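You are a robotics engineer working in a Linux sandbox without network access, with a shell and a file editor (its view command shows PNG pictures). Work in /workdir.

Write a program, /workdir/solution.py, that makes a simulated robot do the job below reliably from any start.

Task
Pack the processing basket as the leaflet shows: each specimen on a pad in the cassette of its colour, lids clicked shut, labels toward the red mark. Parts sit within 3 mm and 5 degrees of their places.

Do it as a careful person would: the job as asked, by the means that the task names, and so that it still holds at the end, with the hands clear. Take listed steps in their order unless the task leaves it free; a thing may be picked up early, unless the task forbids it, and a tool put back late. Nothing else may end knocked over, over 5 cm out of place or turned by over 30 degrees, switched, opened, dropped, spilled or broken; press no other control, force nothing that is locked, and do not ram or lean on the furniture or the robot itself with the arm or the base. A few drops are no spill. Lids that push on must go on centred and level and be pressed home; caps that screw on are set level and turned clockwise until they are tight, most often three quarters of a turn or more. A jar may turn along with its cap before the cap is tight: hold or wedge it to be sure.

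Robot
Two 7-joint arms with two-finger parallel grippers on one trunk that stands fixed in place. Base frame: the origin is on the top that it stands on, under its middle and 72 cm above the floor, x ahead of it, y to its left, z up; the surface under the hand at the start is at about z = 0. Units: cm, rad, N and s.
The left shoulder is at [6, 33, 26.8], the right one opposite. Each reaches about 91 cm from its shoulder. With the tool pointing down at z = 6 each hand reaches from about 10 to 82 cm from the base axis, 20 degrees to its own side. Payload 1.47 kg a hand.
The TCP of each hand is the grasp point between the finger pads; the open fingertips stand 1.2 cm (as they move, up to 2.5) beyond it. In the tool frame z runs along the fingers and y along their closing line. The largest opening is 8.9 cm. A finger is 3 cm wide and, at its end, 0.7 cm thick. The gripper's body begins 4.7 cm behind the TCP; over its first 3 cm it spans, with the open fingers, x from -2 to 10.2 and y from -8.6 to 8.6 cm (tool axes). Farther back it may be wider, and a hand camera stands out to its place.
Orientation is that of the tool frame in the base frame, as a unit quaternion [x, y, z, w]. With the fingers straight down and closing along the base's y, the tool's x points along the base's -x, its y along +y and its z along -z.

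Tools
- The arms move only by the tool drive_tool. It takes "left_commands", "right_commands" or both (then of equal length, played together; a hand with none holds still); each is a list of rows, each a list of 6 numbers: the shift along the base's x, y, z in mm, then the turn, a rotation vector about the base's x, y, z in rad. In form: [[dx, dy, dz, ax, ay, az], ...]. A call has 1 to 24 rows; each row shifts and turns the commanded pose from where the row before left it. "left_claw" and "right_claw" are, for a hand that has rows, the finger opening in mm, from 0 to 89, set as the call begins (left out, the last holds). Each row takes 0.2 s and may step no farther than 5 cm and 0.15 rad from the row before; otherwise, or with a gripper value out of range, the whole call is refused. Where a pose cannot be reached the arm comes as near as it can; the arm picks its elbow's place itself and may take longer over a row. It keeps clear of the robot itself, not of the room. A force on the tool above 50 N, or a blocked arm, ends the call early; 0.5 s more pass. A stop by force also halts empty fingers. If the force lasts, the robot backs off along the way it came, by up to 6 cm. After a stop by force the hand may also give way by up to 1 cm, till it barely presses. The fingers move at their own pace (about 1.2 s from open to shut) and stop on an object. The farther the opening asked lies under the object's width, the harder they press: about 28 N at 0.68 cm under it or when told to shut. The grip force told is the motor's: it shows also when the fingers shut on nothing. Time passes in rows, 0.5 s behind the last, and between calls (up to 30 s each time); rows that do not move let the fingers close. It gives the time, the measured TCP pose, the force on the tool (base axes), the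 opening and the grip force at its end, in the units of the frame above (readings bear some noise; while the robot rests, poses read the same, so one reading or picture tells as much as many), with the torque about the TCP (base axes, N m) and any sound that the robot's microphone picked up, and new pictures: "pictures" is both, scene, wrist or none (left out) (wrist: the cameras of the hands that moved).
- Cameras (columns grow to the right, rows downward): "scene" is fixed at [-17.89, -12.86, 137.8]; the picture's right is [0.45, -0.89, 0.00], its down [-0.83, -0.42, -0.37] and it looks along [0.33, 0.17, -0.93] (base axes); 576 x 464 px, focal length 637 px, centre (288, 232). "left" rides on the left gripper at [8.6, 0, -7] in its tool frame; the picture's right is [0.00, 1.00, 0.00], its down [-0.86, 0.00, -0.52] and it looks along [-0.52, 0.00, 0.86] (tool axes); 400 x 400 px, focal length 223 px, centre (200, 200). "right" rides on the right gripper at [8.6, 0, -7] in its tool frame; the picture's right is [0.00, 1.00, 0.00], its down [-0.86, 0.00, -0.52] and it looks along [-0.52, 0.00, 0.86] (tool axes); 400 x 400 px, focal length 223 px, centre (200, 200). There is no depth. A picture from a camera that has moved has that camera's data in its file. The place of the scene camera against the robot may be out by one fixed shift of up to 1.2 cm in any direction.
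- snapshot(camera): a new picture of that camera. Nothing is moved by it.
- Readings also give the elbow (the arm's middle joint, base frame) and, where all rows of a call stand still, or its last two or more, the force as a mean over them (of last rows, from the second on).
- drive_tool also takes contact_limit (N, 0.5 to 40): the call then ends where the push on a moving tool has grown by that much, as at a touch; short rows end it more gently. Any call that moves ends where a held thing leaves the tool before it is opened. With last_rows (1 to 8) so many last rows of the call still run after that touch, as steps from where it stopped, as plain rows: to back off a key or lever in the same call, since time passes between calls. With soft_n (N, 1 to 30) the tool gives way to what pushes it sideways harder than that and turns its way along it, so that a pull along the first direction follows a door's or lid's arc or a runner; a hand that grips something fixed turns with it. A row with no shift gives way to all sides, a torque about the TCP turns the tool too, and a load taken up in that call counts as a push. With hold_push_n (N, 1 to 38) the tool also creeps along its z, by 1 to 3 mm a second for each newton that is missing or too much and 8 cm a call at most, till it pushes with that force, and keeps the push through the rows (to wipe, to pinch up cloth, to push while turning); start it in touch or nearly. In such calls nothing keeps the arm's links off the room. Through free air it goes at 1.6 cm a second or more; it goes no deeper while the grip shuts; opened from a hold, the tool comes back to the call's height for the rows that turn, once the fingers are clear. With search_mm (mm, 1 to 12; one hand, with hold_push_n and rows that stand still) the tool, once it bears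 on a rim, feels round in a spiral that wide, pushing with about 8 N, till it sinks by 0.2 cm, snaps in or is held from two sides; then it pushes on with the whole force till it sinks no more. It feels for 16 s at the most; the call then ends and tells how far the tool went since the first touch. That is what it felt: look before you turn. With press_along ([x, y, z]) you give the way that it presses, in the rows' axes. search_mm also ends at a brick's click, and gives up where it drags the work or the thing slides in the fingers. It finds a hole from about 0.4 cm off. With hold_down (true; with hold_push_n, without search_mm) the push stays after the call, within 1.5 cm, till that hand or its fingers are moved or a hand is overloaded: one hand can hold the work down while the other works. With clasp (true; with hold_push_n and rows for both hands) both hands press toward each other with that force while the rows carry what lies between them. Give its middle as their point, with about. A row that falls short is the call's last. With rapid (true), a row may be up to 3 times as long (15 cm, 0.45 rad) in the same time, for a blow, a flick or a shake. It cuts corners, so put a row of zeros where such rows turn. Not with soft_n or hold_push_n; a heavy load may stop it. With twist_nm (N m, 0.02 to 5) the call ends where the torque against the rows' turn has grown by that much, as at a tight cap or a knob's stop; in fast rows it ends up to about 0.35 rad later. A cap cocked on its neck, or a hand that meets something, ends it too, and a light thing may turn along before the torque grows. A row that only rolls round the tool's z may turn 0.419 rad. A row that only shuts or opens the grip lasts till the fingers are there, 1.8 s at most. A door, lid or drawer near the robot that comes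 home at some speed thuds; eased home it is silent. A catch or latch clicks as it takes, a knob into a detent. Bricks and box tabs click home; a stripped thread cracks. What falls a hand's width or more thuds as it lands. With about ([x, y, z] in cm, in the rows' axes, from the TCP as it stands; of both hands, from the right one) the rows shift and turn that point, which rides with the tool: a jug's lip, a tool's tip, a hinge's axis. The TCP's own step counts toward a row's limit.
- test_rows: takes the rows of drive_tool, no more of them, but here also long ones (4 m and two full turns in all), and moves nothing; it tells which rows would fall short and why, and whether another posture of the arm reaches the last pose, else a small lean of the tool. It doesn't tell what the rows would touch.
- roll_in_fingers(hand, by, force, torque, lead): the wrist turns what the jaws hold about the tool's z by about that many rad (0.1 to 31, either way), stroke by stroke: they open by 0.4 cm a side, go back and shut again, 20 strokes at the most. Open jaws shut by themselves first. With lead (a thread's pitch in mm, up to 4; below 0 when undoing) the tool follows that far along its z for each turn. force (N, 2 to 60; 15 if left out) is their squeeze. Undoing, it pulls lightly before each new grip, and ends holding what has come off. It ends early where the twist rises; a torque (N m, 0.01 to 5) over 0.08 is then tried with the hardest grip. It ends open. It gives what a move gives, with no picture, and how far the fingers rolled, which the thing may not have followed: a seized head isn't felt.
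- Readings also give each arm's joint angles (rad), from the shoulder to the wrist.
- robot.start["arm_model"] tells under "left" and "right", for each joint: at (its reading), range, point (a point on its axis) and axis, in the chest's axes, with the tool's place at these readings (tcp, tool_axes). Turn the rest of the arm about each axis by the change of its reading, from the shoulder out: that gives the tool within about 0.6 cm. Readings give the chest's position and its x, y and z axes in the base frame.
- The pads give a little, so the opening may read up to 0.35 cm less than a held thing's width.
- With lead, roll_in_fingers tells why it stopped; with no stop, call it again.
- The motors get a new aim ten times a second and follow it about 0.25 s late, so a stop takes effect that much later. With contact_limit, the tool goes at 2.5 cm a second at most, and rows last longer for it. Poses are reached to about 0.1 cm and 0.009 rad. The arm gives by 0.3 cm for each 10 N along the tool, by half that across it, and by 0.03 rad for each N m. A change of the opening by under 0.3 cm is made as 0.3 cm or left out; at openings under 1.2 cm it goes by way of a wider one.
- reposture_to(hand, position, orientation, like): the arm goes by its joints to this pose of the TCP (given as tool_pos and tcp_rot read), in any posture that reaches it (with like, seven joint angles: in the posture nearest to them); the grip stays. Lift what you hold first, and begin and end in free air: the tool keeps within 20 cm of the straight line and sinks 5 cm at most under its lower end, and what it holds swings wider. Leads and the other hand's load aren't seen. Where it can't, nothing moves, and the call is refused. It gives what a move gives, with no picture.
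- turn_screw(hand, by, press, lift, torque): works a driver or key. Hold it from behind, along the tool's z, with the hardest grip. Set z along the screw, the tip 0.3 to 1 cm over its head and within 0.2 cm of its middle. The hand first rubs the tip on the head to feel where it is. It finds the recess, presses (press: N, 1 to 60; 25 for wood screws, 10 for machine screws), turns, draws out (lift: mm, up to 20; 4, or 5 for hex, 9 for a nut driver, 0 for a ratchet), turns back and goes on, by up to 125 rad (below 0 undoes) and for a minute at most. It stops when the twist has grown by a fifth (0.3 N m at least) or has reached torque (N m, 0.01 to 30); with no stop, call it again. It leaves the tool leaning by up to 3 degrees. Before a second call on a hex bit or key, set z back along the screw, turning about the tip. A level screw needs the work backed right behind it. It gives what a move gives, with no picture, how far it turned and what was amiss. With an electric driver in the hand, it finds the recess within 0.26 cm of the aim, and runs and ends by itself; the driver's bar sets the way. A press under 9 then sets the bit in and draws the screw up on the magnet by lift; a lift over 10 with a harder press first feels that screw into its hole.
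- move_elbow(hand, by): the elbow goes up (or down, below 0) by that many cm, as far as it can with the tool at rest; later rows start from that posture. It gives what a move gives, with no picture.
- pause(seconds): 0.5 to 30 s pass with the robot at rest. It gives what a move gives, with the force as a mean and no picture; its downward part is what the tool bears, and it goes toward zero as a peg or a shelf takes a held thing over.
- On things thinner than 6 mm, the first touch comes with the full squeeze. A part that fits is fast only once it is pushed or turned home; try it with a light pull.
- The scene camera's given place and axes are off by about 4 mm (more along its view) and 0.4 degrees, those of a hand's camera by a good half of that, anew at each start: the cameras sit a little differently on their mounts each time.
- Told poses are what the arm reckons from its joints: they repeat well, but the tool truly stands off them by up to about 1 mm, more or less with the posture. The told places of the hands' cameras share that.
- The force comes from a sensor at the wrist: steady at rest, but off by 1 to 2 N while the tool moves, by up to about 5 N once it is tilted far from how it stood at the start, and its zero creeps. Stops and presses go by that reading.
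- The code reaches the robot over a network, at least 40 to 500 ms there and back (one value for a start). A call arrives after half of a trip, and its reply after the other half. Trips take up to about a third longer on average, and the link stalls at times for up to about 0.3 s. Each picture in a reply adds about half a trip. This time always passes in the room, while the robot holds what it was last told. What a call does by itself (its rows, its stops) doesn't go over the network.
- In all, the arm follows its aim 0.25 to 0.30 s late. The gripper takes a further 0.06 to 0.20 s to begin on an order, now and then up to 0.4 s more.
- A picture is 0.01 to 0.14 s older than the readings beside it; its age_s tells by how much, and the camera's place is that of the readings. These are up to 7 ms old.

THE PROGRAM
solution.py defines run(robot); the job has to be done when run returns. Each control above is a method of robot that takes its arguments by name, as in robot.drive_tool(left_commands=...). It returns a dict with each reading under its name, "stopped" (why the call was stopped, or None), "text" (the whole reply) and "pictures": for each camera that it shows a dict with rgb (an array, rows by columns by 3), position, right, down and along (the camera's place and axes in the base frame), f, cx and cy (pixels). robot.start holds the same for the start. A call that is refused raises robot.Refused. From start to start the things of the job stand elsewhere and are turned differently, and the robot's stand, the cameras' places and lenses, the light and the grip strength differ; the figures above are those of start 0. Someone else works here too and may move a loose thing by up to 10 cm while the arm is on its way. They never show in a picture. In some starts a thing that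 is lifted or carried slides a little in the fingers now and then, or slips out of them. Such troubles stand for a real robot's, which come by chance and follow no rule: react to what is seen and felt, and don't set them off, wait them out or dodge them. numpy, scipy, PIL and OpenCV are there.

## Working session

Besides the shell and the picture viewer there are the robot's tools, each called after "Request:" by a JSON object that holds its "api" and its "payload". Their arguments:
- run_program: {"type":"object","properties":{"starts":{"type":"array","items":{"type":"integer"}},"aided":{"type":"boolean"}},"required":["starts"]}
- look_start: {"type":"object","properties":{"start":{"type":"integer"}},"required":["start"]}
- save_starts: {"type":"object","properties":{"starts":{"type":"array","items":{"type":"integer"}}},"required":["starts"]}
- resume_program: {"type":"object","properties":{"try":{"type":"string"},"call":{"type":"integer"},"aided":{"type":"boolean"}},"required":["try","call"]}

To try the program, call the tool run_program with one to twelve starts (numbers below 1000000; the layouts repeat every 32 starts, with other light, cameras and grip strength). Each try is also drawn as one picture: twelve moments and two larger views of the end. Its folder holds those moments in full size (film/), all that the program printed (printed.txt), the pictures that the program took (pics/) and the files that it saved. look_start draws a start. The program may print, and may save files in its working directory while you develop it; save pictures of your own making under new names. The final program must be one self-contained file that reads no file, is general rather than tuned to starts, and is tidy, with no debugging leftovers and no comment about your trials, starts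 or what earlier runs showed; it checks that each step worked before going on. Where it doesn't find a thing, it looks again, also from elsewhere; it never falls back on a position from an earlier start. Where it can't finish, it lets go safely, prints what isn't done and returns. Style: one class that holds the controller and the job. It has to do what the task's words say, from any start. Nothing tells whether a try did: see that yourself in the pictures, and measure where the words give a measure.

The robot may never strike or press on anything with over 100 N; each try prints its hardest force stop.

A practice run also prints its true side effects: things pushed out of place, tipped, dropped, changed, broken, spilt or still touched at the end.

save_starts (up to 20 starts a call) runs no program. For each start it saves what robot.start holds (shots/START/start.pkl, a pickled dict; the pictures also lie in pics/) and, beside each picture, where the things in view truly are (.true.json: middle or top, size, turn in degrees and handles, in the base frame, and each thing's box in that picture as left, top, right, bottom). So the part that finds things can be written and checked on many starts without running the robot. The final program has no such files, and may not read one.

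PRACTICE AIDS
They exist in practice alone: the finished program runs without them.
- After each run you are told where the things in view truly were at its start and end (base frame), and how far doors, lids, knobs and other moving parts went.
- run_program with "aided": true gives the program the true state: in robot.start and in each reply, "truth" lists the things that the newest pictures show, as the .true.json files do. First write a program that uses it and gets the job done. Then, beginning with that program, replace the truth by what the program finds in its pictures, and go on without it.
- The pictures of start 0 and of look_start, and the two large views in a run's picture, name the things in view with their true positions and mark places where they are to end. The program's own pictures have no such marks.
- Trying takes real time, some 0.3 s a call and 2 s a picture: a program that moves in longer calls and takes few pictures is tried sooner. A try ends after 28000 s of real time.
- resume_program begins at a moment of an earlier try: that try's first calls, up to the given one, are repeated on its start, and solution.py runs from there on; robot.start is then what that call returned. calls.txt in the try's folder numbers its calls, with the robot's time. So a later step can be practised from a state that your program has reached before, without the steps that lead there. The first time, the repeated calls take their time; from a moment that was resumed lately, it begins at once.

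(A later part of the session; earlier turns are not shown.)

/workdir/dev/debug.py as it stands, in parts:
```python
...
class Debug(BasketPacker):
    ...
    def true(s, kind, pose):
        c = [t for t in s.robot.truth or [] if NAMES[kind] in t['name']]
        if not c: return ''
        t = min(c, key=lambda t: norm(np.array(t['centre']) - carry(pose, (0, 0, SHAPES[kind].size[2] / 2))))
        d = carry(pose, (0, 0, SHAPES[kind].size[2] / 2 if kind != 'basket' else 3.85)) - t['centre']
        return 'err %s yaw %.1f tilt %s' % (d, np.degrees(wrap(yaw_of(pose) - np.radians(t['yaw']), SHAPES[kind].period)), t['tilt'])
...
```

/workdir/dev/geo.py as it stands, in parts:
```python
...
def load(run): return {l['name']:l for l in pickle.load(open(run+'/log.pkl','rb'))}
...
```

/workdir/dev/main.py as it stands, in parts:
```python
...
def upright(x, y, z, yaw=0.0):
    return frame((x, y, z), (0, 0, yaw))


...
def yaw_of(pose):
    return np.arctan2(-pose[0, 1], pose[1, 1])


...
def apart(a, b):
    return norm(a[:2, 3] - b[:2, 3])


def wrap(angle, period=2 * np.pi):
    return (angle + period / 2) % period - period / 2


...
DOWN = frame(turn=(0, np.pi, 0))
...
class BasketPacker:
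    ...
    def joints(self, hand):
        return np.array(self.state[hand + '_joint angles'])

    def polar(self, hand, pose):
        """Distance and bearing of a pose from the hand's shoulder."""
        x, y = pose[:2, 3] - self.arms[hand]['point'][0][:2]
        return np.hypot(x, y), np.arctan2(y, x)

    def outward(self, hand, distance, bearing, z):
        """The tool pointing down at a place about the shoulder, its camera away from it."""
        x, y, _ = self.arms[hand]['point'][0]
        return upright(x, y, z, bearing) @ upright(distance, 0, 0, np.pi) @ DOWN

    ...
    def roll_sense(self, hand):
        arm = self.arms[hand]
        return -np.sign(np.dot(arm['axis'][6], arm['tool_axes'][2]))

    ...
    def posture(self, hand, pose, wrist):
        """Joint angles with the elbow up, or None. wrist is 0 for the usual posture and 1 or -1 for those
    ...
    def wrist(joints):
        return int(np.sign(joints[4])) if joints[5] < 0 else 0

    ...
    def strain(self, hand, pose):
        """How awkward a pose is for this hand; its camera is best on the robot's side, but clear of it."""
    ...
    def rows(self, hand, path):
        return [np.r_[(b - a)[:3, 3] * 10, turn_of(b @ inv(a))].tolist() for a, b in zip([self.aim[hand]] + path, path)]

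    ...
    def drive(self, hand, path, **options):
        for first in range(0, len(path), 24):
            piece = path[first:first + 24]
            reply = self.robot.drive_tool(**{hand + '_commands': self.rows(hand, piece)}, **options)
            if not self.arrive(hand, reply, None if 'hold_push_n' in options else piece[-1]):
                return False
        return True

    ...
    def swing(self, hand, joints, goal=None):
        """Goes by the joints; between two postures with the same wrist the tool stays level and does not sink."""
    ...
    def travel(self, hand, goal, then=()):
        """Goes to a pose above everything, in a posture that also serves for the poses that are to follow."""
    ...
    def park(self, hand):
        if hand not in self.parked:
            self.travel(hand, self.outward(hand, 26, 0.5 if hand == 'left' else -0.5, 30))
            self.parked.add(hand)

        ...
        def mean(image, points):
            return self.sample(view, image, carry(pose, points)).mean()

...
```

```bash
cd /workdir; grep -h "REFUSED" runs/01[2-5]_*/log.txt | grep -v " 27\.[0-9]\]" | sed 's/.*nothing moved//' | python3 -c "
import sys,re,collections,numpy as np
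seen=collections.OrderedDict()
for l in sys.stdin:
    m=re.findall(r'\[([^\]]*)\]',l)
    if len(m)<3: continue
    p=np.array(m[0].split(),float); k=(l.split()[0],)+tuple((p/2).round())+(float(m[1].split()[4])//2,)
    seen.setdefault(k,[0,l.strip()])[0]+=1
print(len(seen))
for k,(n,l) in sorted(seen.items()):
    if k[1]>=5: print(n,l[:130])
" | head -70; sed -n 38,50p runs/015_start0/log.txt | cut -c1-260;  sed -n 250,260p runs/015_start0/log.txt | cut -c1-260
```

```text
146
3 left [ 10.1 -13.3  16. ] [ 1.6  0.6 -0.2  1.5 -3.  -1.1  2.5] from [-0.1 -0.3  0.4  2.5 -3.  -0.9  3. ]
3 left [ 10.1 -13.3  16. ] [ 1.5  0.1 -0.   2.2  0.   0.9 -0.5] from [ 1.5 -0.   0.1  2.3  0.   0.9 -0.4]
3 left [ 10.1 -13.3  16. ] [ 1.3  0.6  0.2  1.5  3.  -1.1  2.7] from [ 0.9 -0.3 -0.4  2.5  3.  -0.9 -3. ]
1 left [12.9 -5.4 13. ] [ 1.2  0.4  0.2  1.9  3.  -0.9 -2. ] from [ 0.9 -0.3 -1.   2.5  2.8 -0.8  0.1]
5 left [11.7 22.5 16. ] [ 0.8 -0.6  0.1  2.8 -3.  -1.   2.9] from [ 0.6 -0.2  0.4  2.5 -3.  -0.9  3. ]
5 left [11.7 22.5 16. ] [ 1.1 -1.6 -0.   3.1 -0.   1.6 -0. ] from [ 1.1 -0.8  0.   2.9  0.   1.1 -0. ]
5 left [11.7 22.5 16. ] [ 1.3 -0.7 -0.1  2.8  3.  -1.  -3. ] from [ 1.5 -0.2 -0.4  2.5  3.  -0.9 -3. ]
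3 left [ 14.7 -15.4  16. ] [ 1.5  0.7 -0.2  1.3 -3.  -1.2  2.4] from [-0.1 -0.3  0.4  2.5 -3.  -0.9  3. ]
3 left [ 14.7 -15.4  16. ] [ 1.4  0.1 -0.   2.1  0.   0.9 -0.6] from [ 0.4 -0.9  0.   2.9  0.   1.1 -0. ]
3 left [ 14.7 -15.4  16. ] [ 1.3  0.7  0.2  1.3  3.  -1.2  2.6] from [ 0.9 -0.3 -0.4  2.5  3.  -0.9 -3. ]
1 left [17.8  3.7 13. ] [ 0.7  0.1  0.6  2.2  3.  -0.8 -2.1] from [ 1.1 -0.5 -0.6  2.7  2.8 -0.9 -2.3]
1 left [19.9  7.8 13. ] [-0.1  0.1  1.2  2.3  3.  -0.8  2.9] from [ 1.6 -0.2 -0.9  2.5  2.9 -0.8 -2.2]
2 left [21.7 10.3 13. ] [ 2.5  0.1 -1.6  2.3 -3.  -0.8 -2.5] from [-1.2 -0.4  1.   2.5 -2.7 -0.8  2.6]
2 left [24.5 -8.7 17.1] [ 1.9  1.1 -1.   1.1 -3.  -1.5  1.9] from [-0.9 -0.3  0.4  2.5 -3.  -0.9  3. ]
2 left [24.5 -8.7 17.1] [ 1.3  0.4  0.2  1.9 -0.7  1.5 -0.6] from [-0.4 -0.9 -0.   2.9 -0.   1.1  0. ]
2 left [24.5 -8.7 17.1] [ 1.4  0.9  0.1  1.2  2.4 -1.6  2.5] from [ 0.1 -0.3 -0.4  2.5  3.  -0.9 -3. ]
1 left [24.1  9.7 13. ] [ 1.9  0.1 -1.   2.3 -3.  -0.8 -2.6] from [-0.1 -0.5  0.3  2.7 -1.9 -0.2  1.9]
1 left [26.4  9.8 13. ] [ 1.5  0.1 -0.7  2.2 -3.  -0.8  2.6] from [-0.5 -0.2  0.4  2.5 -3.1 -0.8  1.7]
1 left [26.3  9.6 13. ] [ 0.2  0.1  0.7  2.2  3.  -0.8  2.9] from [ 1.7 -0.3 -1.   2.5  2.8 -0.8 -2.1]
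1 left [29.9  0.3 13. ] [ 1.1  0.4 -0.2  1.8 -3.  -0.9  1.2] from [-1.4 -0.3  0.9  2.5 -2.9 -0.8  2.5]
1 left [30.   7.1 13. ] [ 1.1  0.2 -0.3  2.  -3.  -0.9  1.5] from [-0.2 -0.2  0.5  2.5 -3.  -0.8 -3. ]
1 left [34.3 12.3 13. ] [ 0.9  0.2 -0.3  2.1 -3.  -0.9  2.4] from [-1.  -0.4  0.4  2.7 -2.9 -0.8  2.4]
1 left [35.7  1.  13. ] [ 1.   0.5 -0.2  1.7 -3.  -1.   1.5] from [-1.2 -0.2  0.8  2.5 -2.9 -0.8  2.6]
1 left [35.7 12.7 28. ] [ 1.5  0.2 -1.   1.8 -3.  -1.3  3. ] from [ 0.1 -0.5  0.2  2.6 -2.  -0.2  2. ]
1 left [35.7 53.3 28. ] [ 0.3  0.2 -1.   1.8 -3.  -1.3  3. ] from [ 0.2 -0.5  0.2  2.6 -2.1 -0.2  2. ]
1 left [42. 33. 28.] [ 0.9  0.2 -1.   1.8 -3.  -1.3  3. ] from [ 0.1 -0.5  0.3  2.6 -2.1 -0.2  2. ]
1 left [44.  17.1 13. ] [ 0.6  0.4 -0.2  1.8 -3.  -0.9  1.9] from [-0.7 -0.2  0.6  2.1 -3.  -1.2  3. ]
2 right [  9.3 -39.7  16. ] [-1.4 -0.9  0.1  2.9 -3.  -1.1  2.9] from [-1.7 -0.2  0.5  2.5 -3.  -0.9  3. ]
1 right [  9.6 -39.6  16. ] [-0.9 -1.9 -0.1  3.1 -0.1  2.   0.3] from [-0.8 -0.9 -0.3  2.9 -0.2  1.1  0.3]
1 right [  9.3 -39.7  16. ] [-1.3 -2.   0.1  3.1  0.1  2.  -0.1] from [-1.3 -0.9  0.2  2.9  0.2  1.1 -0.1]
2 right [  9.3 -39.7  16. ] [-0.8 -0.9 -0.1  2.9  3.  -1.1 -2.8] from [-0.6 -0.2 -0.4  2.5  3.  -0.9 -2.9]
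5 right [ 12.4 -41.9  16. ] [-1.2 -0.7  0.2  2.8 -3.  -1.   3. ] from [-1.9 -0.3  0.8  2.5 -2.9 -0.9  2.9]
5 right [ 12.4 -41.9  16. ] [-0.9 -1.7  0.   3.1  0.   1.7  0.1] from [-0.9 -0.9 -0.   2.9 -0.   1.1  0.1]
5 right [ 12.4 -41.9  16. ] [-0.7 -0.7 -0.1  2.8  3.  -1.  -2.8] from [-0.4 -0.2 -0.4  2.5  3.  -0.9 -2.9]
1 right [ 12.2 -25.2  16. ] [ 0.6 -0.7  0.1  2.9 -3.  -1.   2.4] from [ 0.4 -0.2  0.4  2.5 -3.  -0.9  2.5]
1 right [ 12.2 -25.2  16. ] [ 0.9 -1.8  0.   3.1  0.   1.8 -0.5] from [ 1.4 -0.9  0.   2.9 -0.   1.4 -0.1]
1 right [ 12.2 -25.2  16. ] [ 1.2 -0.7 -0.1  2.9  3.  -1.   2.8] from [ 1.3 -0.2 -0.3  2.5  3.1 -0.9  2.7]
2 right [12.5 -5.1 13.1] [ 0.   0.1  1.4  2.3  3.  -0.8 -1.3] from [ 1.8 -0.4 -0.8  2.6  2.7 -0.9 -1.8]
1 right [ 14.9 -41.3  16. ] [-1.  -0.6  0.2  2.8 -3.  -1.  -2.9] from [-1.2 -0.2  0.4  2.5 -3.  -0.9 -2.9]
1 right [ 14.9 -41.3  16. ] [-0.8 -1.6 -0.   3.1 -0.   1.6  0.4] from [-0.7 -0.8 -0.   2.9 -0.   1.1  0.4]
1 right [ 14.9 -41.3  16. ] [-0.5 -0.6 -0.2  2.8  3.  -1.  -2.5] from [-0.2 -0.2 -0.4  2.5  3.  -0.9 -2.6]
4 right [ 14.8 -37.6  16. ] [-0.8 -0.7  0.1  2.9 -3.  -1.   2. ] from [-0.9 -0.2  0.4  2.5 -3.  -0.9  2.1]
4 right [ 14.8 -37.6  16. ] [-0.5 -1.8 -0.   3.1 -0.   1.8 -0.9] from [-0.8 -1.2  0.   3.  -0.   1.3 -1.2]
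4 right [ 14.8 -37.6  16. ] [-0.2 -0.7 -0.1  2.9  3.  -1.   2.4] from [-0.1 -0.2 -0.4  2.5  3.  -0.9  2.3]
1 right [ 13.7 -25.5  16. ] [ 0.5 -0.7  0.1  2.8 -3.  -1.   2.2] from [ 0.3 -0.2  0.4  2.5 -3.  -0.9  2.3]
1 right [ 13.7 -25.5  16. ] [ 0.8 -1.7 -0.   3.1 -0.   1.7 -0.7] from [ 0.8 -0.8 -0.   2.9 -0.   1.1 -0.7]
1 right [ 13.7 -25.5  16. ] [ 1.  -0.7 -0.1  2.8  3.  -1.   2.7] from [ 1.1 -0.2 -0.3  2.5  3.1 -0.9  2.6]
1 right [14.5  0.4 13. ] [ 1.6  0.2 -0.4  2.1 -3.  -0.9 -1.7] from [ 0.  -0.2  0.5  2.5 -3.  -0.8 -2.5]
1 right [14.5  0.5 13.9] [ 1.   0.2  0.4  2.1  3.  -0.9 -1.5] from [-0.5 -0.2 -0.5  2.5  3.  -0.8  2.4]
4 right [ 16.3 -39.2  16. ] [-0.8 -0.6  0.2  2.8 -3.  -1.   2.5] from [-1.  -0.2  0.4  2.5 -3.  -0.9  2.5]
6 right [ 16.6 -39.3  16. ] [-0.5 -1.6  0.   3.1  0.   1.6 -0.5] from [-0.5 -0.8 -0.   2.9 -0.   1.1 -0.5]
5 right [ 16.3 -39.2  16. ] [-0.3 -0.6 -0.2  2.8  3.  -1.   2.9] from [-0.1 -0.2 -0.3  2.5  3.  -0.9  2.8]
1 right [ 15.  -38.2  16. ] [-0.8 -0.7  0.1  2.8 -3.  -1.  -2.7] from [-1.  -0.2  0.4  2.5 -3.  -0.9 -2.6]
1 right [ 15.  -38.2  16. ] [-0.5 -1.7  0.   3.1  0.   1.7  0.6] from [-0.5 -0.8  0.   2.9  0.   1.1  0.6]
1 right [ 15.  -38.2  16. ] [-0.3 -0.7 -0.1  2.8  3.  -1.  -2.3] from [-0.1 -0.2 -0.4  2.5  3.  -0.9 -2.4]
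4 right [ 16.7 -36.7  16. ] [-0.6 -0.7  0.1  2.8 -3.  -1.  -2.5] from [-0.7 -0.2  0.3  2.5 -3.  -0.9 -2.4]
4 right [ 16.7 -36.7  16. ] [-0.3 -1.7  0.   3.1  0.   1.7  0.9] from [-0.3 -0.8  0.   2.9 -0.   1.1  0.9]
4 right [ 16.7 -36.7  16. ] [-0.1 -0.7 -0.1  2.8  3.  -1.  -2.1] from [ 0.1 -0.2 -0.4  2.5  3.  -0.9 -2.1]
1 right [ 16.1 -33.8  16. ] [-0.4 -0.7  0.1  2.9 -3.  -1.   2.4] from [-0.5 -0.2  0.4  2.5 -3.  -0.9  2.5]
1 right [ 16.1 -33.8  16. ] [-0.1 -1.7  0.   3.1  0.   1.8 -0.5] from [-0.5 -1.3 -0.   3.1 -0.   1.4 -1. ]
1 right [ 16.1 -33.8  16. ] [ 0.2 -0.7 -0.1  2.9  3.  -1.   2.8] from [ 0.3 -0.2 -0.3  2.5  3.1 -0.9  2.7]
5 right [ 16.8 -31.3  16. ] [-0.2 -0.7  0.2  2.8 -3.  -1.   3. ] from [-1.2 -0.6  1.   2.5 -2.6 -1.   2.6]
5 right [ 16.8 -31.3  16. ] [ 0.2 -1.7  0.   3.1  0.   1.7  0.2] from [ 0.1 -0.8  0.   2.9  0.   1.1  0.2]
5 right [ 16.8 -31.3  16. ] [ 0.4 -0.7 -0.1  2.8  3.  -1.  -2.7] from [ 0.6 -0.2 -0.4  2.5  3.  -0.9 -2.8]
2 right [ 16.5 -28.9  16. ] [ 0.1 -0.7  0.1  2.8 -3.  -1.   1.7] from [-0.1 -0.2  0.4  2.5 -3.  -0.9  1.8]
2 right [ 16.5 -28.9  16. ] [ 0.4 -1.7  0.   3.1  0.   1.7 -1.2] from [ 0.2 -1.1 -0.   3.  -0.   1.2 -1.3]
2 right [ 16.5 -28.9  16. ] [ 0.6 -0.7 -0.1  2.8  3.  -1.   2.1] from [ 0.7 -0.2 -0.3  2.5  3.1 -0.9  2. ]
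1 right [16.9 -0.2 13. ] [ 1.6  0.2 -0.4  2.1 -3.  -0.9 -1.7] from [ 0.1 -0.5  0.2  2.6 -2.1 -0.2  2. ]
1 right [15.   2.7 13. ] [ 1.6  0.3 -0.3  2.  -3.  -0.9 -1.6] from [-1.3 -0.3  0.9  2.5 -2.8 -0.8  2.6]
  v18 inspect [22.30 33.13 0.52 y-90.9 t0.6] err [0.01 0.02 0.07] yaw 0.1 tilt 0 (41/50)
  v19 both [22.31 33.12 0.55 y-90.9 t0.5] err [0.02 0.02 0.1 ] yaw 0.1 tilt 0 (100/100)
  #71 drive left t 111.3 [22.27, 33.12, 3.33] F [0.1, 0.2, 0.3] w 5.21 27.2 q [-1.1 -0.2  1.   2.8 -2.8 -0.4  2.7]   
  #74 REFUSED reposture_to it found no way there; nothing moved left [21.7 10.3 13. ] [ 2.5  0.1 -1.6  2.3 -3.  -0.8 -2.5] from [-1.2 -0.4  1.   2.5 -2.7 -0.8  2.6]
  #76 REFUSED reposture_to it found no way there; nothing moved left [45.7 38.3 27.4] [-0.2 -0.7  0.1  2.8 -1.   0.4  1. ] from [-0.3 -0.5  0.3  2.7 -1.9 -0.2  1.9]
  #78 REFUSED reposture_to it found no way there; nothing moved left [45.9 30.1 27.4] [ 0.1 -0.7  0.1  2.8 -1.   0.4  1. ] from [-0.1 -0.5  0.3  2.7 -1.9 -0.2  1.9]
  #78 REFUSED reposture_to it found no way there; nothing moved left [24.1  9.7 13. ] [ 1.9  0.1 -1.   2.3 -3.  -0.8 -2.6] from [-0.1 -0.5  0.3  2.7 -1.9 -0.2  1.9]
  #80 REFUSED reposture_to it found no way there; nothing moved left [44.6 22.3 27.4] [ 0.3 -0.7  0.1  2.8 -1.   0.4  1. ] from [ 0.1 -0.5  0.2  2.6 -2.  -0.2  2. ]
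  #82 REFUSED reposture_to it found no way there; nothing moved left [44.6 22.3 27.4] [ 0.3 -0.7  0.1  2.8 -1.   0.4  1. ] from [ 0.1 -0.5  0.2  2.6 -2.  -0.2  2. ]
SETBACK #82 v20 2:cassette the place of the cassette is out of reach
  #82 REFUSED reposture_to it found no way there; nothing moved left [35.7 12.7 28. ] [ 1.5  0.2 -1.   1.8 -3.  -1.3  3. ] from [ 0.1 -0.5  0.2  2.6 -2.  -0.2  2. ]
  #84 REFUSED reposture_to it found no way there; nothing moved left [44.6 22.3 27.4] [ 0.3 -0.7  0.1  2.8 -1.   0.4  1. ] from [ 0.1 -0.5  0.3  2.6 -2.  -0.2  2. ]
  #86 REFUSED reposture_to it found no way there; nothing moved left [44.6 22.3 27.4] [ 0.3 -0.7  0.1  2.8 -1.   0.4  1. ] from [ 0.1 -0.5  0.3  2.6 -2.1 -0.2  2. ]
  #466 REFUSED reposture_to it found no way there; nothing moved right [ 44.6 -22.2  27.4] [ 0.3 -0.7  0.1  2.8 -1.   0.4  1. ] from [ 0.1 -0.5  0.2  2.6 -2.1 -0.2  2.1]
  #466 REFUSED reposture_to it found no way there; nothing moved right [31.6 16.7 13.9] [ 1.1  1.1 -0.2  0.6 -3.  -1.5  1.3] from [ 0.1 -0.5  0.2  2.6 -2.1 -0.2  2.1]
  #468 REFUSED reposture_to it found no way there; nothing moved right [ 44.6 -22.2  27.4] [ 0.3 -0.7  0.1  2.8 -1.   0.4  1. ] from [ 0.1 -0.5  0.2  2.6 -2.1 -0.2  2.1]
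  #468 REFUSED reposture_to it found no way there; nothing moved right [24.2 18.2 13.9] [ 1.3  0.9 -0.2  0.9 -3.  -1.3 -1.8] from [ 0.1 -0.5  0.2  2.6 -2.1 -0.2  2.1]
  #470 REFUSED reposture_to it found no way there; nothing moved right [ 44.6 -22.2  27.4] [ 0.3 -0.7  0.1  2.8 -1.   0.4  1. ] from [ 0.1 -0.5  0.2  2.7 -2.  -0.2  2. ]
  #472 REFUSED reposture_to it found no way there; nothing moved right [ 44.6 -22.2  27.4] [ 0.3 -0.7  0.1  2.8 -1.   0.4  1. ] from [ 0.1 -0.5  0.2  2.6 -2.  -0.2  2. ]
  #472 REFUSED reposture_to it found no way there; nothing moved right [26.6 17.7 13.9] [ 1.2  1.  -0.2  0.8 -3.  -1.3 -1.8] from [ 0.1 -0.5  0.2  2.6 -2.  -0.2  2. ]
  #474 REFUSED reposture_to it found no way there; nothing moved right [ 44.6 -22.2  27.4] [ 0.3 -0.7  0.1  2.8 -1.   0.4  1. ] from [ 0.1 -0.5  0.3  2.6 -2.  -0.2  2. ]
  #476 REFUSED reposture_to it found no way there; nothing moved right [ 44.6 -22.2  27.4] [ 0.3 -0.7  0.1  2.8 -1.   0.4  1. ] from [ 0.1 -0.5  0.2  2.6 -2.1 -0.2  2.1]
SETBACK #476 v82 12:pad the place of the pad is out of reach
  #476 REFUSED reposture_to it found no way there; nothing moved right [ 35.7 -12.7  28. ] [ 1.5  0.2 -1.   1.8 -3.  -1.3  3. ] from [ 0.1 -0.5  0.2  2.6 -2.1 -0.2  2.1]
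```

```bash
cd /workdir; python3 - <<'E'
import json,glob,numpy as np
for s in range(32):
    T={}
    for f in glob.glob(f'shots/{s}/pics/*.true.json'):
        d=json.load(open(f)); d=d if isinstance(d,list) else d['things']
        for t in d: T[(t['name'],tuple(t['centre']))]=t
    g=lambda n:[t for t in T.values() if n in t['name']]
    b=g('processing')[0]
    c=np.array([t['centre'] for t in g('large cass')]); p=np.array([t['centre'] for t in g('biopsy')])
    ti=g('upper tier'); co=g('cover')
    print(s,'B',b['centre'][:2],b['yaw'],'cass x %.0f-%.0f y %.0f-%.0f'%(c[:,0].min(),c[:,0].max(),c[:,1].min(),c[:,1].max()),[int(t['yaw']) for t in g('large cass')],'tier',ti and ti[0]['centre'][:2],'pads x %.0f y %.0f..%.0f'%(p[:,0].mean(),p[:,1].max(),p[:,1].min()))
print({t['name'] for t in T.values()})
E
```

```text
0 B [27.5, 13.2] -102.0 cass x 22-33 y 33-53 [-91, -91, -168, -91] tier [43.1, 37.8] pads x 20 y -4..-28
1 B [23.9, 2.1] -30.0 cass x 22-32 y 22-42 [-84, -84, -84, -84] tier [43.6, 28.7] pads x 28 y -15..-39
2 B [24.7, 7.0] -20.0 cass x 18-29 y 26-46 [-86, -86, -86, -86] tier [40.1, 32.6] pads x 23 y -11..-35
3 B [24.8, 14.9] -141.0 cass x 16-26 y 33-54 [-82, -82, -82, -82] tier [38.2, 41.2] pads x 25 y -3..-27
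4 B [19.1, -3.0] 71.0 cass x 24-35 y 20-39 [-92, -92, -92, -91] tier [44.7, 24.1] pads x 21 y -20..-44
5 B [28.6, 10.7] -106.0 cass x 19-30 y 29-49 [-88, -88, -88, -88] tier [40.5, 35.1] pads x 23 y -8..-32
6 B [32.3, -2.3] -156.0 cass x 25-42 y 16-36 [164, 83, -96, -96] tier [47.2, 20.1] pads x 20 y -20..-43
7 B [23.6, 6.6] -105.0 cass x 22-32 y 28-48 [-90, -90, -90, -90] tier [42.7, 33.2] pads x 21 y -11..-35
8 B [32.6, 2.0] 142.0 cass x 24-34 y 20-40 [-91, -91, -91, -180] tier [44.6, 24.9] pads x 23 y -17..-41
9 B [18.8, -5.0] 75.0 cass x 26-46 y 12-30 [-1, -101, -101, -101] tier [47.2, 12.7] pads x 16 y -25..-48
10 B [29.3, 0.5] 133.0 cass x 23-33 y 19-38 [-91, -91, -91, -91] tier [43.6, 23.3] pads x 21 y -18..-42
11 B [21.8, 6.6] 76.0 cass x 25-36 y 25-45 [-92, -96, -92, -92] tier [45.6, 30.5] pads x 22 y -11..-19
12 B [23.8, -5.5] 8.0 cass x 24-40 y 12-34 [89, -91, 86, -91] tier [45.3, 16.9] pads x 23 y -27..-51
13 B [28.5, 6.8] 177.0 cass x 18-28 y 23-42 [-79, -96, -79, -79] tier [41.4, 30.0] pads x 27 y -14..-38
14 B [33.7, 3.0] 24.0 cass x 29-42 y 25-44 [-98, -98, -98, -98] tier [50.2, 26.8] pads x 22 y -12..-36
15 B [26.6, 10.2] -137.0 cass x 24-34 y 30-49 [-91, -91, -91, -91] tier [44.4, 34.1] pads x 22 y -9..-33
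16 B [28.0, 2.1] 154.0 cass x 20-30 y 21-41 [-84, -84, -84, -84] tier [42.0, 27.9] pads x 24 y -15..-39
17 B [24.7, 3.5] -171.0 cass x 21-36 y 22-42 [92, -91, -91, -91] tier [41.6, 27.0] pads x 19 y -15..-39
18 B [22.1, 1.2] 171.0 cass x 20-31 y 24-44 [-87, -87, -87, -87] tier [41.8, 29.8] pads x 23 y -15..-39
19 B [28.9, -5.7] 20.0 cass x 25-36 y 15-34 [-92, -92, -92, -92] tier [46.1, 19.1] pads x 22 y -22..-46
20 B [31.5, 5.2] -143.0 cass x 25-36 y 25-45 [-90, -90, -90, 1] tier [46.0, 30.2] pads x 24 y -16..-40
21 B [32.1, -8.1] -23.0 cass x 27-40 y 10-28 [-97, -97, -97, -97] tier [48.8, 16.0] pads x 19 y -37..-52
22 B [18.9, -8.9] -129.0 cass x 25-38 y 9-28 [-97, -97, -97, -97] tier [46.1, 11.2] pads x 17 y -27..-50
23 B [31.0, 5.0] 87.0 cass x 28-46 y 25-44 [-4, -97, -97, -97] tier [48.7, 27.7] pads x 21 y -12..-36
24 B [24.2, -2.7] 14.0 cass x 27-45 y 18-37 [-94, -96, -96, -96] tier [47.8, 20.4] pads x 20 y -18..-34
25 B [50.2, 21.3] -113.0 cass x 68-89 y 17-27 [-167, -167, -167, -167] tier [77.4, 3.6] pads x 21 y 14..10
26 B [32.3, 5.3] -175.0 cass x 22-23 y 21-30 [-83, -83] tier [43.1, 28.2] pads x 29 y -15..-39
27 B [31.8, 6.2] -162.0 cass x 21-32 y 22-42 [-87, -87, -87, -164] tier [42.7, 28.4] pads x 24 y -14..-38
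28 B [24.5, -0.8] -91.0 cass x 23-33 y 21-40 [-90, -90, -90, -90] tier [43.8, 26.0] pads x 21 y -17..-41
29 B [23.7, 2.2] 113.0 cass x 23-33 y 21-41 [-87, -87, -87, 128] tier [44.7, 26.8] pads x 27 y -15..-39
30 B [25.4, 7.3] -115.0 cass x 24-35 y 26-46 [-92, -92, -92, -92] tier [44.8, 30.6] pads x 23 y -10..-34
31 B [31.0, -4.5] 122.0 cass x 26-39 y 18-36 [-98, -98, -98, -98] tier [47.7, 19.7] pads x 21 y -21..-37
{'biopsy pad', 'basket cover', 'inked specimen', 'cassette lid', 'upper tier', 'processing basket', 'large cassette'}
```

```bash
cd /workdir; sed -n 58,92p runs/015_start0/calls.txt | cut -c1-200; python3 - <<'E'
import pickle,numpy as np
s=pickle.load(open('shots/0/start.pkl','rb'))
a=s['arm_model']['left']
for k in a: print(k,np.round(a[k],2).tolist())
E
cat runs/015_*/log.txt | grep "REFUSED" | grep " 27\.[0-9]\]" | sed 's/.*nothing moved//' | awk '{print $(NF-2)}' | sort | uniq -c | sort -rn | head; grep -h "^calls" runs/015_*/printed.txt
```

```text
58 97.5 s reposture_to
59 99.6 s reposture_to
60 100.7 s reposture_to
61 101.8 s reposture_to
62 102.0 s test_rows
63 102.1 s snapshot
64 103.3 s reposture_to
65 103.5 s test_rows
66 103.7 s snapshot
67 105.2 s drive_tool
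68 105.4 s snapshot
69 106.6 s drive_tool
70 109.2 s drive_tool
71 111.3 s drive_tool
72 112.8 s drive_tool
73 114.3 s drive_tool
74 115.6 s reposture_to
75 117.5 s reposture_to
76 119.7 s reposture_to
77 122.1 s reposture_to
78 124.3 s reposture_to
79 126.9 s reposture_to
80 129.0 s reposture_to
81 131.2 s reposture_to
82 133.3 s reposture_to
83 135.7 s reposture_to
84 137.8 s reposture_to
85 140.1 s reposture_to
86 142.2 s reposture_to
87 144.6 s reposture_to
88 146.7 s reposture_to
89 148.9 s reposture_to
90 151.1 s reposture_to
91 153.5 s reposture_to
92 155.6 s reposture_to
at [0.69, -0.55, -0.37, 2.28, -0.19, 1.38, -2.73]
range [[-3.05, 3.05], [-2.02, 2.06], [-3.05, 3.05], [-0.05, 3.16], [-3.05, 3.05], [-1.66, 3.11], [-3.05, 3.05]]
point [[6.0, 33.0, 0.0], [6.0, 33.0, 0.0], [-5.82, 42.79, 24.96], [-1.4, 41.58, 27.53], [31.35, 28.95, 28.57], [31.35, 28.95, 28.57], [38.32, 25.92, 18.87]]
axis [[0.0, 0.0, -1.0], [0.64, 0.77, 0.0], [0.4, -0.33, -0.85], [0.36, 0.91, -0.19], [-0.9, 0.39, 0.19], [0.4, 0.92, 0.0], [0.0, -0.0, 1.0]]
     35 -0.2
     32 1.9
     19 -1.9
     11 2.
     11 -2.1
      7 -2.
calls 2426 refused 103 views 682 real 8160
calls 2305 refused 38 views 705 real 8289
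calls 3334 refused 55 views 1119 real 10298
calls 3498 refused 94 views 995 real 11402
calls 717 refused 21 views 142 real 2261
calls 376 refused 2 views 79 real 1176
calls 209 refused 0 views 40 real 697
calls 3059 refused 40 views 925 real 12712
calls 492 refused 14 views 139 real 1994
calls 2121 refused 54 views 605 real 7755Traceback (most recent call last):
  File "<stdin>", line 4, in <module>
    return _wrapfunc(a, 'round', decimals=decimals, out=out)
    return _wrapit(obj, method, *args, **kwds)
    result = getattr(arr, method)(*args, **kwds)
numpy._core._exceptions._UFuncOutputCastingError: Cannot cast ufunc 'multiply' output from dtype('float64') to dtype('bool') with casting rule 'same_kind'
```

```bash
cd /workdir; cp dev/main.py dev/main_v3.py; cat > dev/exp.py <<'E'

np.set_printoptions(precision=1, suppress=True, linewidth=200)
LOG = open('log.txt', 'w')
def log(*a): print(*a, file=LOG, flush=True)
def run(robot):
    b = BasketPacker(robot); h = 'left'; rng = np.random.default_rng(int(abs(robot.start['left_tool_pos'][0]) * 100))
    b.park('right')
    def sw(j, goal=None, tag=''):
        fr = b.joints(h); t = b.state['t']; ok = b.swing(h, j, goal)
        log(tag, 'OK ' if ok else 'REF', 'like', j, 'got' if ok else 'from', b.joints(h), b.aim[h][:3, 3] if ok else '', '%.1fs' % (b.state['t'] - t)); return ok
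    gate = b.outward(h, 22, 0, 16)
    b.travel(h, gate)
    for n in (4, 7):
        for w in (1, -1):
            ends = [b.posture(h, gate, s) for s in (0, w)]
            for j in np.linspace(*ends, n): sw(j, tag='up%d' % n)
            for j in np.linspace(*ends[::-1], n)[1:]: sw(j, tag='down%d' % n)
    for w in (1, -1):
        if b.wrist(b.joints(h)):
            for j in np.linspace(b.posture(h, gate, -w), b.posture(h, gate, 0), 7): sw(j, tag='down')
        for j in np.linspace(b.posture(h, gate, 0), b.posture(h, gate, w), 4): sw(j, tag='up')
        for k in range(8):
            a = b.outward(h, rng.uniform(14, 20), rng.uniform(-0.6, 0.6), 13); a = upright(*a[:3, 3], rng.choice([-1.57, 1.57])) @ DOWN
            while True:
                g = upright(rng.uniform(17, 36), rng.uniform(-10, 15), 13, rng.uniform(-3.14, 3.14)) @ DOWN
                if b.strain(h, g) < 4: break
            ja, jg = b.posture(h, a, w), b.posture(h, g, w)
            if ja is None or jg is None: log('no ik'); continue
            log('---', a[:2, 3], g[:2, 3])
            if not sw(ja, a, 'start'): continue
            ok = sw(jg, g, 'goal')
            if not ok:
                for j5 in (2.8, 2.6):
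                    j = jg.copy(); j[4] = w * j5
                    if sw(j, g, 'goal%.1f' % j5): break
            sw(ja, a, 'back')
            turn = (jg[6] - ja[6]) * b.roll_sense(h) + b.polar(h, g)[1] - b.polar(h, a)[1]
            turn += wrap(yaw_of(g) - yaw_of(a) - turn)
            n = int(max(apart(a, g) / 4, abs(turn) / 0.145)) + 1
            path = [upright(*(a + (g - a) * s)[:3, 3], yaw_of(a) + turn * s) @ DOWN for s in np.arange(1, n + 1) / n]
            coarse = path[::-1][::2][::-1]
            txt = robot.test_rows(left_commands=b.rows(h, coarse))['text']
            t = b.state['t']; ok = b.drive(h, path)
            log('cart turn %.1f' % turn, ok, b.joints(h), np.array(b.state['left_elbow']), '%.1fs' % (b.state['t'] - t), txt[:200].replace('\n', ' ') if 'every row' not in txt else 'test ok')
E
cat dev/main.py dev/exp.py > solution.py
```

```text
(no output)
```

Request:
{"api": "run_program", "payload": {"starts": [0,3]}}

```text
start 0: the program ran to its end; ended at 315 s after 131 calls; force stops 0; side effects: none; picture: runs/016_start0/film.png
truly, at the start (base frame, cm): processing basket middle [27.5, 13.2, 3.9], turned -102.0 degrees; upper tier middle [43.1, 37.8, 1.7], turned -91.0 degrees; large cassette middle [32.9, 52.4, 1.3], turned -91.0 degrees; biopsy pad middle [20.7, -3.9, 1.3], turned -91.0 degrees; inked specimen middle [28.2, -20.0, 1.3], turned -91.0 degrees; large cassette middle [22.3, 33.1, 1.3], turned -91.0 degrees; biopsy pad middle [20.5, -11.9, 1.3], turned -91.0 degrees; inked specimen middle [28.5, -4.0, 1.3], turned -91.0 degrees; large cassette middle [24.4, 53.0, 1.3], turned -168.0 degrees; biopsy pad middle [20.4, -19.9, 1.3], turned -91.0 degrees; inked specimen middle [28.1, -28.0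, 1.3], turned -91.0 degrees; large cassette middle [22.5, 42.6, 1.3], turned -91.0 degrees; biopsy pad middle [20.3, -27.9, 1.3], turned -91.0 degrees; inked specimen middle [28.3, -12.0, 1.3], turned -91.0 degrees; basket cover middle [32.8, 37.9, 1.8], turned -91.0 degrees; cassette lid middle [36.8, -4.1, 1.4], turned -91.0 degrees
truly, at the end (base frame, cm): processing basket middle [27.5, 13.2, 3.9], turned -102.0 degrees; upper tier middle [43.1, 37.8, 1.7], turned -91.0 degrees; large cassette middle [32.9, 52.4, 1.3], turned -91.0 degrees; biopsy pad middle [20.7, -3.9, 1.3], turned -91.0 degrees; inked specimen middle [28.2, -20.0, 1.3], turned -91.0 degrees; large cassette middle [22.3, 33.1, 1.3], turned -91.0 degrees; biopsy pad middle [20.5, -11.9, 1.3], turned -91.0 degrees; inked specimen middle [28.5, -4.0, 1.3], turned -91.0 degrees; large cassette middle [24.4, 53.0, 1.3], turned -168.0 degrees; biopsy pad middle [20.4, -19.9, 1.3], turned -91.0 degrees; inked specimen middle [28.1, -28.0, 1.3], turned -91.0 degrees; large cassette middle [22.5, 42.6, 1.3], turned -91.0 degrees; biopsy pad middle [20.3, -27.9, 1.3], turned -91.0 degrees; inked specimen middle [28.3, -12.0, 1.3], turned -91.0 degrees; basket cover middle [32.8, 37.9, 1.8], turned -91.0 degrees; cassette lid middle [36.8, -4.1, 1.4], turned -91.0 degrees

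start 3: the program ran to its end; ended at 328 s after 131 calls; force stops 0; side effects: none; picture: runs/016_start3/film.png
truly, at the start (base frame, cm): processing basket middle [24.8, 14.9, 3.9], turned -141.0 degrees; upper tier middle [38.2, 41.2, 1.7], turned -82.0 degrees; large cassette middle [25.9, 54.0, 1.3], turned -82.0 degrees; biopsy pad middle [24.1, -2.7, 1.3], turned -84.0 degrees; inked specimen middle [33.4, -17.8, 1.3], turned -84.0 degrees; large cassette middle [18.5, 33.3, 1.3], turned -82.0 degrees; biopsy pad middle [24.9, -10.6, 1.3], turned -84.0 degrees; inked specimen middle [31.8, -1.9, 1.3], turned -84.0 degrees; large cassette middle [15.7, 52.1, 1.3], turned -82.0 degrees; biopsy pad middle [25.7, -18.6, 1.3], turned -84.0 degrees; inked specimen middle [34.3, -25.8, 1.3], turned -84.0 degrees; large cassette middle [17.1, 42.7, 1.3], turned -82.0 degrees; biopsy pad middle [26.5, -26.6, 1.3], turned -84.0 degrees; inked specimen middle [32.6, -9.9, 1.3], turned -84.0 degrees; basket cover middle [28.0, 39.7, 1.8], turned -82.0 degrees; cassette lid middle [40.1, -1.1, 1.4], turned -84.0 degrees
truly, at the end (base frame, cm): processing basket middle [24.8, 14.9, 3.9], turned -141.0 degrees; upper tier middle [38.2, 41.2, 1.7], turned -82.0 degrees; large cassette middle [25.9, 54.0, 1.3], turned -82.0 degrees; biopsy pad middle [24.1, -2.7, 1.3], turned -84.0 degrees; inked specimen middle [33.4, -17.8, 1.3], turned -84.0 degrees; large cassette middle [18.5, 33.3, 1.3], turned -82.0 degrees; biopsy pad middle [24.9, -10.6, 1.3], turned -84.0 degrees; inked specimen middle [31.8, -1.9, 1.3], turned -84.0 degrees; biopsy pad middle [25.7, -18.6, 1.3], turned -84.0 degrees; inked specimen middle [34.3, -25.8, 1.3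], turned -84.0 degrees; biopsy pad middle [26.5, -26.6, 1.3], turned -84.0 degrees; inked specimen middle [32.6, -9.9, 1.3], turned -84.0 degrees; basket cover middle [28.0, 39.7, 1.8], turned -82.0 degrees; cassette lid middle [40.1, -1.1, 1.4], turned -84.0 degrees; cassette lid middle [40.9, -9.0, 1.4], turned -84.0 degrees; cassette lid middle [41.7, -17.0, 1.4], turned -84.0 degrees
```

```bash
cd /workdir; sed -n '1,8p;15,27p' runs/016_start0/log.txt; cat runs/016_start*/log.txt | grep -v "^up\|^down" | grep "REF\|cart\|goal2\|^---" | cut -c1-230 | head -90
```

```text
up4 OK  like [-0.  -0.9 -0.   2.9 -0.   1.1 -0. ] got [-0.  -0.9  0.   2.9  0.   1.1 -0. ] [28. 33. 16.] 0.8s
up4 OK  like [ 0.1 -0.7 -0.1  2.8  1.   0.4 -1. ] got [ 0.1 -0.7 -0.1  2.8  1.   0.4 -1. ] [45.7 27.9 27.4] 2.0s
up4 OK  like [ 0.3 -0.5 -0.2  2.6  2.  -0.2 -2. ] got [ 0.3 -0.5 -0.2  2.7  1.9 -0.2 -1.9] [46.  41.4 23.3] 1.9s
up4 OK  like [ 0.4 -0.3 -0.4  2.5  3.  -0.9 -3. ] got [ 0.5 -0.3 -0.4  2.5  3.  -0.9 -3. ] [28. 33. 16.] 2.1s
down4 OK  like [ 0.3 -0.5 -0.2  2.6  2.  -0.2 -2. ] got [ 0.3 -0.5 -0.3  2.7  1.9 -0.2 -1.9] [46.  41.4 23.3] 2.2s
down4 OK  like [ 0.1 -0.7 -0.1  2.8  1.   0.4 -1. ] got [ 0.1 -0.7 -0.1  2.8  1.   0.4 -1. ] [45.7 27.9 27.4] 1.9s
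down4 OK  like [-0.  -0.9 -0.   2.9 -0.   1.1 -0. ] got [-0.  -0.9 -0.   2.9  0.   1.1 -0. ] [28. 33. 16.] 2.0s
up4 OK  like [-0.  -0.9 -0.   2.9 -0.   1.1 -0. ] got [-0.  -0.9  0.   2.9  0.   1.1 -0. ] [28. 33. 16.] 0.9s
up7 OK  like [-0.  -0.9 -0.   2.9 -0.   1.1 -0. ] got [ 0.  -0.9  0.   2.9 -0.   1.1  0. ] [28. 33. 16.] 0.8s
up7 OK  like [ 0.1 -0.8 -0.1  2.9  0.5  0.8 -0.5] got [ 0.1 -0.8 -0.1  2.9  0.5  0.8 -0.5] [37.6 26.1 21.6] 1.4s
up7 OK  like [ 0.1 -0.7 -0.1  2.8  1.   0.4 -1. ] got [ 0.1 -0.7 -0.1  2.8  1.   0.4 -1. ] [45.7 27.9 27.4] 1.5s
up7 OK  like [ 0.2 -0.6 -0.2  2.7  1.5  0.1 -1.5] got [ 0.2 -0.6 -0.2  2.7  1.5  0.1 -1.5] [49.2 35.2 28. ] 1.5s
up7 OK  like [ 0.3 -0.5 -0.2  2.6  2.  -0.2 -2. ] got [ 0.3 -0.5 -0.3  2.7  1.9 -0.2 -1.9] [46.  41.4 23.3] 1.4s
up7 OK  like [ 0.4 -0.4 -0.3  2.6  2.5 -0.6 -2.5] got [ 0.4 -0.4 -0.3  2.6  2.5 -0.6 -2.4] [37.4 41.  17.4] 1.5s
up7 OK  like [ 0.4 -0.3 -0.4  2.5  3.  -0.9 -3. ] got [ 0.5 -0.3 -0.4  2.5  3.  -0.9 -3. ] [28. 33. 16.] 1.5s
down7 OK  like [ 0.4 -0.4 -0.3  2.6  2.5 -0.6 -2.5] got [ 0.4 -0.4 -0.3  2.6  2.5 -0.6 -2.5] [37.4 41.  17.4] 1.5s
down7 OK  like [ 0.3 -0.5 -0.2  2.6  2.  -0.2 -2. ] got [ 0.3 -0.5 -0.3  2.7  1.9 -0.2 -1.9] [46.  41.4 23.3] 1.5s
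down7 OK  like [ 0.2 -0.6 -0.2  2.7  1.5  0.1 -1.5] got [ 0.2 -0.6 -0.2  2.7  1.5  0.1 -1.5] [49.2 35.2 28. ] 1.4s
down7 OK  like [ 0.1 -0.7 -0.1  2.8  1.   0.4 -1. ] got [ 0.1 -0.7 -0.1  2.8  1.   0.4 -1. ] [45.7 27.9 27.4] 1.4s
down7 OK  like [ 0.1 -0.8 -0.1  2.9  0.5  0.8 -0.5] got [ 0.1 -0.8 -0.1  2.9  0.5  0.8 -0.5] [37.6 26.1 21.6] 1.4s
down7 OK  like [-0.  -0.9 -0.   2.9 -0.   1.1 -0. ] got [-0.  -0.9 -0.   2.9  0.   1.1 -0. ] [28. 33. 16.] 1.5s
--- [21.9 41.5] [28.4  6.5]
cart turn -5.0 True [ 2.9 -0.7 -1.7  2.1  2.4 -1.1 -1.7] [25.1 31.9 49.6] 8.5s test ok
--- [24.2 37. ] [23.9 -7.5]
cart turn -1.8 False [ 3.1 -0.8 -1.6  2.2  2.2 -1.2 -1. ] [28.3 29.5 46.2] 4.6s left hand would fall short: row 6, 7 (row 6: joint 1 at its end (1 is at the shoulder); short by 3.7 cm and 0.157 rad; another posture of the arm reac
--- [23.  37.2] [24.3 14.4]
cart turn 0.7 True [ 1.7 -0.1 -0.8  2.4  3.1 -0.8  0. ] [ 9.7 31.3 56.3] 2.3s test ok
--- [19.4 27.8] [19.3 -0.1]
start REF like [ 0.6 -0.5 -0.2  2.8  3.  -0.8 -1. ] from [ 1.7 -0.1 -0.8  2.4  3.1 -0.8  0. ]  0.0s
--- [22.4 21.8] [24.3  1. ]
cart turn -4.5 False [ 3.1 -0.9 -1.6  2.2  2.2 -1.2 -0.5] [28.6 29.6 45.9] 7.5s left hand would fall short: row 15, 16 (row 15: joint 1 at its end (1 is at the shoulder); short by 0.6 cm and 0.157 rad; another posture of the arm r
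--- [20.3 38.7] [25.5 14.9]
cart turn -4.3 False [ 2.  -1.5 -1.   2.9  2.1 -1.7  1.9] [22.  57.8 30.7] 4.9s left hand would fall short: row 6, 7, 8, 9, 10, 11, 12, 13, 14, 15 (row 6: the arm would meet the robot's body; short by 1.6 cm and 0.279 rad; another
--- [22.8 26.7] [18.6 14.6]
cart turn -1.7 True [ 1.3 -0.2 -0.3  2.5  3.1 -0.8 -2.2] [ 7.4 33.6 56.5] 3.5s test ok
--- [20.4 27.1] [26.3 -0.7]
cart turn -0.6 True [-1.4 -0.5  2.1  1.9 -2.6 -1.   1.5] [ 7.  15.1 50.6] 3.0s test ok
--- [21.7 37.6] [29.4  7.1]
cart turn 1.4 True [-1.2 -0.7  1.7  2.1 -2.3 -1.1 -0.1] [ 4.2 13.  48.8] 3.1s test ok
--- [20.  41.8] [29.9 -7.8]
cart turn 1.4 True [-1.4 -1.1  1.7  1.6 -2.  -1.4  0.1] [ 5.9  5.8 39. ] 4.2s test ok
--- [21.6 24.6] [34.9 -1.7]
cart turn -1.7 True [-1.8 -0.7  2.4  1.6 -2.7 -1.1 -2.7] [13.6 13.3 47.8] 3.5s test ok
--- [21.7 24.8] [22.4  0.3]
cart turn -3.3 True [-1.3 -0.4  2.2  2.  -2.7 -0.9 -1. ] [ 6.1 18.  52.5] 5.4s test ok
--- [19.  41.5] [25.6  5.4]
cart turn -3.7 True [-1.3 -0.3  2.1  2.1 -2.7 -0.9 -1.6] [ 7.1 20.  53.6] 6.9s test ok
--- [20.5 26.9] [35.5 -6.4]
cart turn 1.5 True [-1.6 -0.9  2.1  1.4 -2.3 -1.3  0.3] [12.4  8.3 42.1] 3.8s test ok
--- [22.7 43.6] [26.  -7.3]
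cart turn 2.3 False [-0.8 -0.6  1.   2.6 -2.5 -0.9 -1. ] [ 0.1 20.  52.9] 2.5s left hand would fall short: row 4 (row 4: the arm would meet the robot's body; short by 5.3 cm and 0.227 rad; another posture of the arm reaches the la
--- [23.9 40.5] [17.3 -3.3]
cart turn -5.0 False [ 3.1 -0.7 -1.5  2.3  2.3 -1.1 -0.5] [24.5 29.2 49.8] 8.0s left hand would fall short: row 16, 17, 18 (row 16: joint 1 at its end (1 is at the shoulder); short by 2.5 cm and 0.297 rad; another posture of the a
--- [22.6 27.9] [34.5 -5.6]
cart turn -0.5 False [ 3.1 -1.1 -1.6  2.   2.  -1.4  3. ] [32.7 29.8 39.5] 3.4s left hand would fall short: row 5 (row 5: joint 1, 7 at its end (1 is at the shoulder); short by 8.0 cm and 0.122 rad; another posture of the arm reac
--- [23.4 32.8] [25.3  4.9]
cart turn -4.0 True [ 3.  -0.7 -1.7  2.2  2.4 -1.1 -0.6] [24.9 30.2 49.6] 7.6s test ok
--- [20.  28.2] [27.7  0.3]
start REF like [ 0.6 -0.5 -0.2  2.8  3.  -0.8 -1.1] from [ 3.  -0.7 -1.7  2.2  2.4 -1.1 -0.6]  0.0s
--- [19.8 24.7] [29.6  8.2]
cart turn -0.9 True [ 2.9 -0.5 -1.8  2.1  2.5 -1.   2.1] [22.1 31.6 51.8] 3.0s test ok
--- [24.9 34.5] [34.9 -7.3]
cart turn -3.1 False [ 3.1 -1.1 -1.6  1.9  2.  -1.4  1. ] [32.6 29.8 39.9] 4.9s left hand would fall short: row 9, 10, 11 (row 9: joint 1 at its end (1 is at the shoulder); short by 2.0 cm and 0.14 rad; another posture of the arm 
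--- [20.2 39.5] [22.8  1.9]
cart turn -1.0 False [ 3.1 -0.9 -1.5  2.2  2.2 -1.2 -0.4] [29.  29.5 45.4] 4.8s left hand would fall short: row 5 (row 5: joint 1 at its end (1 is at the shoulder); short by 1.6 cm and 0.035 rad; another posture of the arm reaches
--- [22.9 42.7] [17.4  2. ]
cart turn 3.0 False [ 0.4 -0.4 -0.1  2.7  3.1 -0.8 -0.3] [-0.4 36.5 55.7] 2.6s left hand would fall short: row 4, 5, 6, 7, 8, 9, 10, 11 (row 4: the arm would meet the robot's body; short by 1.1 cm and 0.07 rad; another posture of 
--- [23.1 36. ] [17.1  4.8]
cart turn -0.5 True [-0.7 -0.4  1.7  2.3 -2.6 -0.9  1.7] [ 0.3 21.4 53.6] 2.9s test ok
--- [21.8 39.6] [22.3 -1.3]
cart turn -0.4 True [-1.1 -0.6  1.9  2.  -2.5 -1.  -1.5] [ 2.6 14.6 50. ] 3.5s test ok
--- [19.3 38.4] [29.2  0. ]
start REF like [-0.7 -0.5  0.2  2.8 -3.  -0.8 -2.1] from [-1.1 -0.6  1.9  2.  -2.5 -1.  -1.5]  0.0s
--- [25.2 35.1] [18.2  3.8]
cart turn -2.1 True [-0.9 -0.3  2.   2.2 -2.8 -0.9 -2.8] [ 4.5 22.6 54.7] 4.3s test ok
--- [21.9 35.3] [17.5  3.8]
cart turn -0.9 True [-0.8 -0.4  1.8  2.2 -2.7 -0.9 -1.8] [ 1.7 21.2 53.8] 2.8s test ok
--- [21.8 36. ] [21.9 14.2]
cart turn -1.8 True [ 0.1 -0.1  0.7  2.5 -3.  -0.8  0.5] [ 6.1 29.7 56.4] 3.8s test ok
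--- [23.1 28.1] [21.8  0.8]
cart turn 3.4 True [-1.  -1.   1.5  2.1 -2.1 -1.3  2. ] [-3.4 10.4 43.8] 5.9s test ok
--- [24.4 38.1] [25.6  4.6]
cart turn -0.8 True [-1.3 -0.4  2.1  2.1 -2.7 -0.9 -1.8] [ 6.7 19.3 53.2] 3.2s test ok
```

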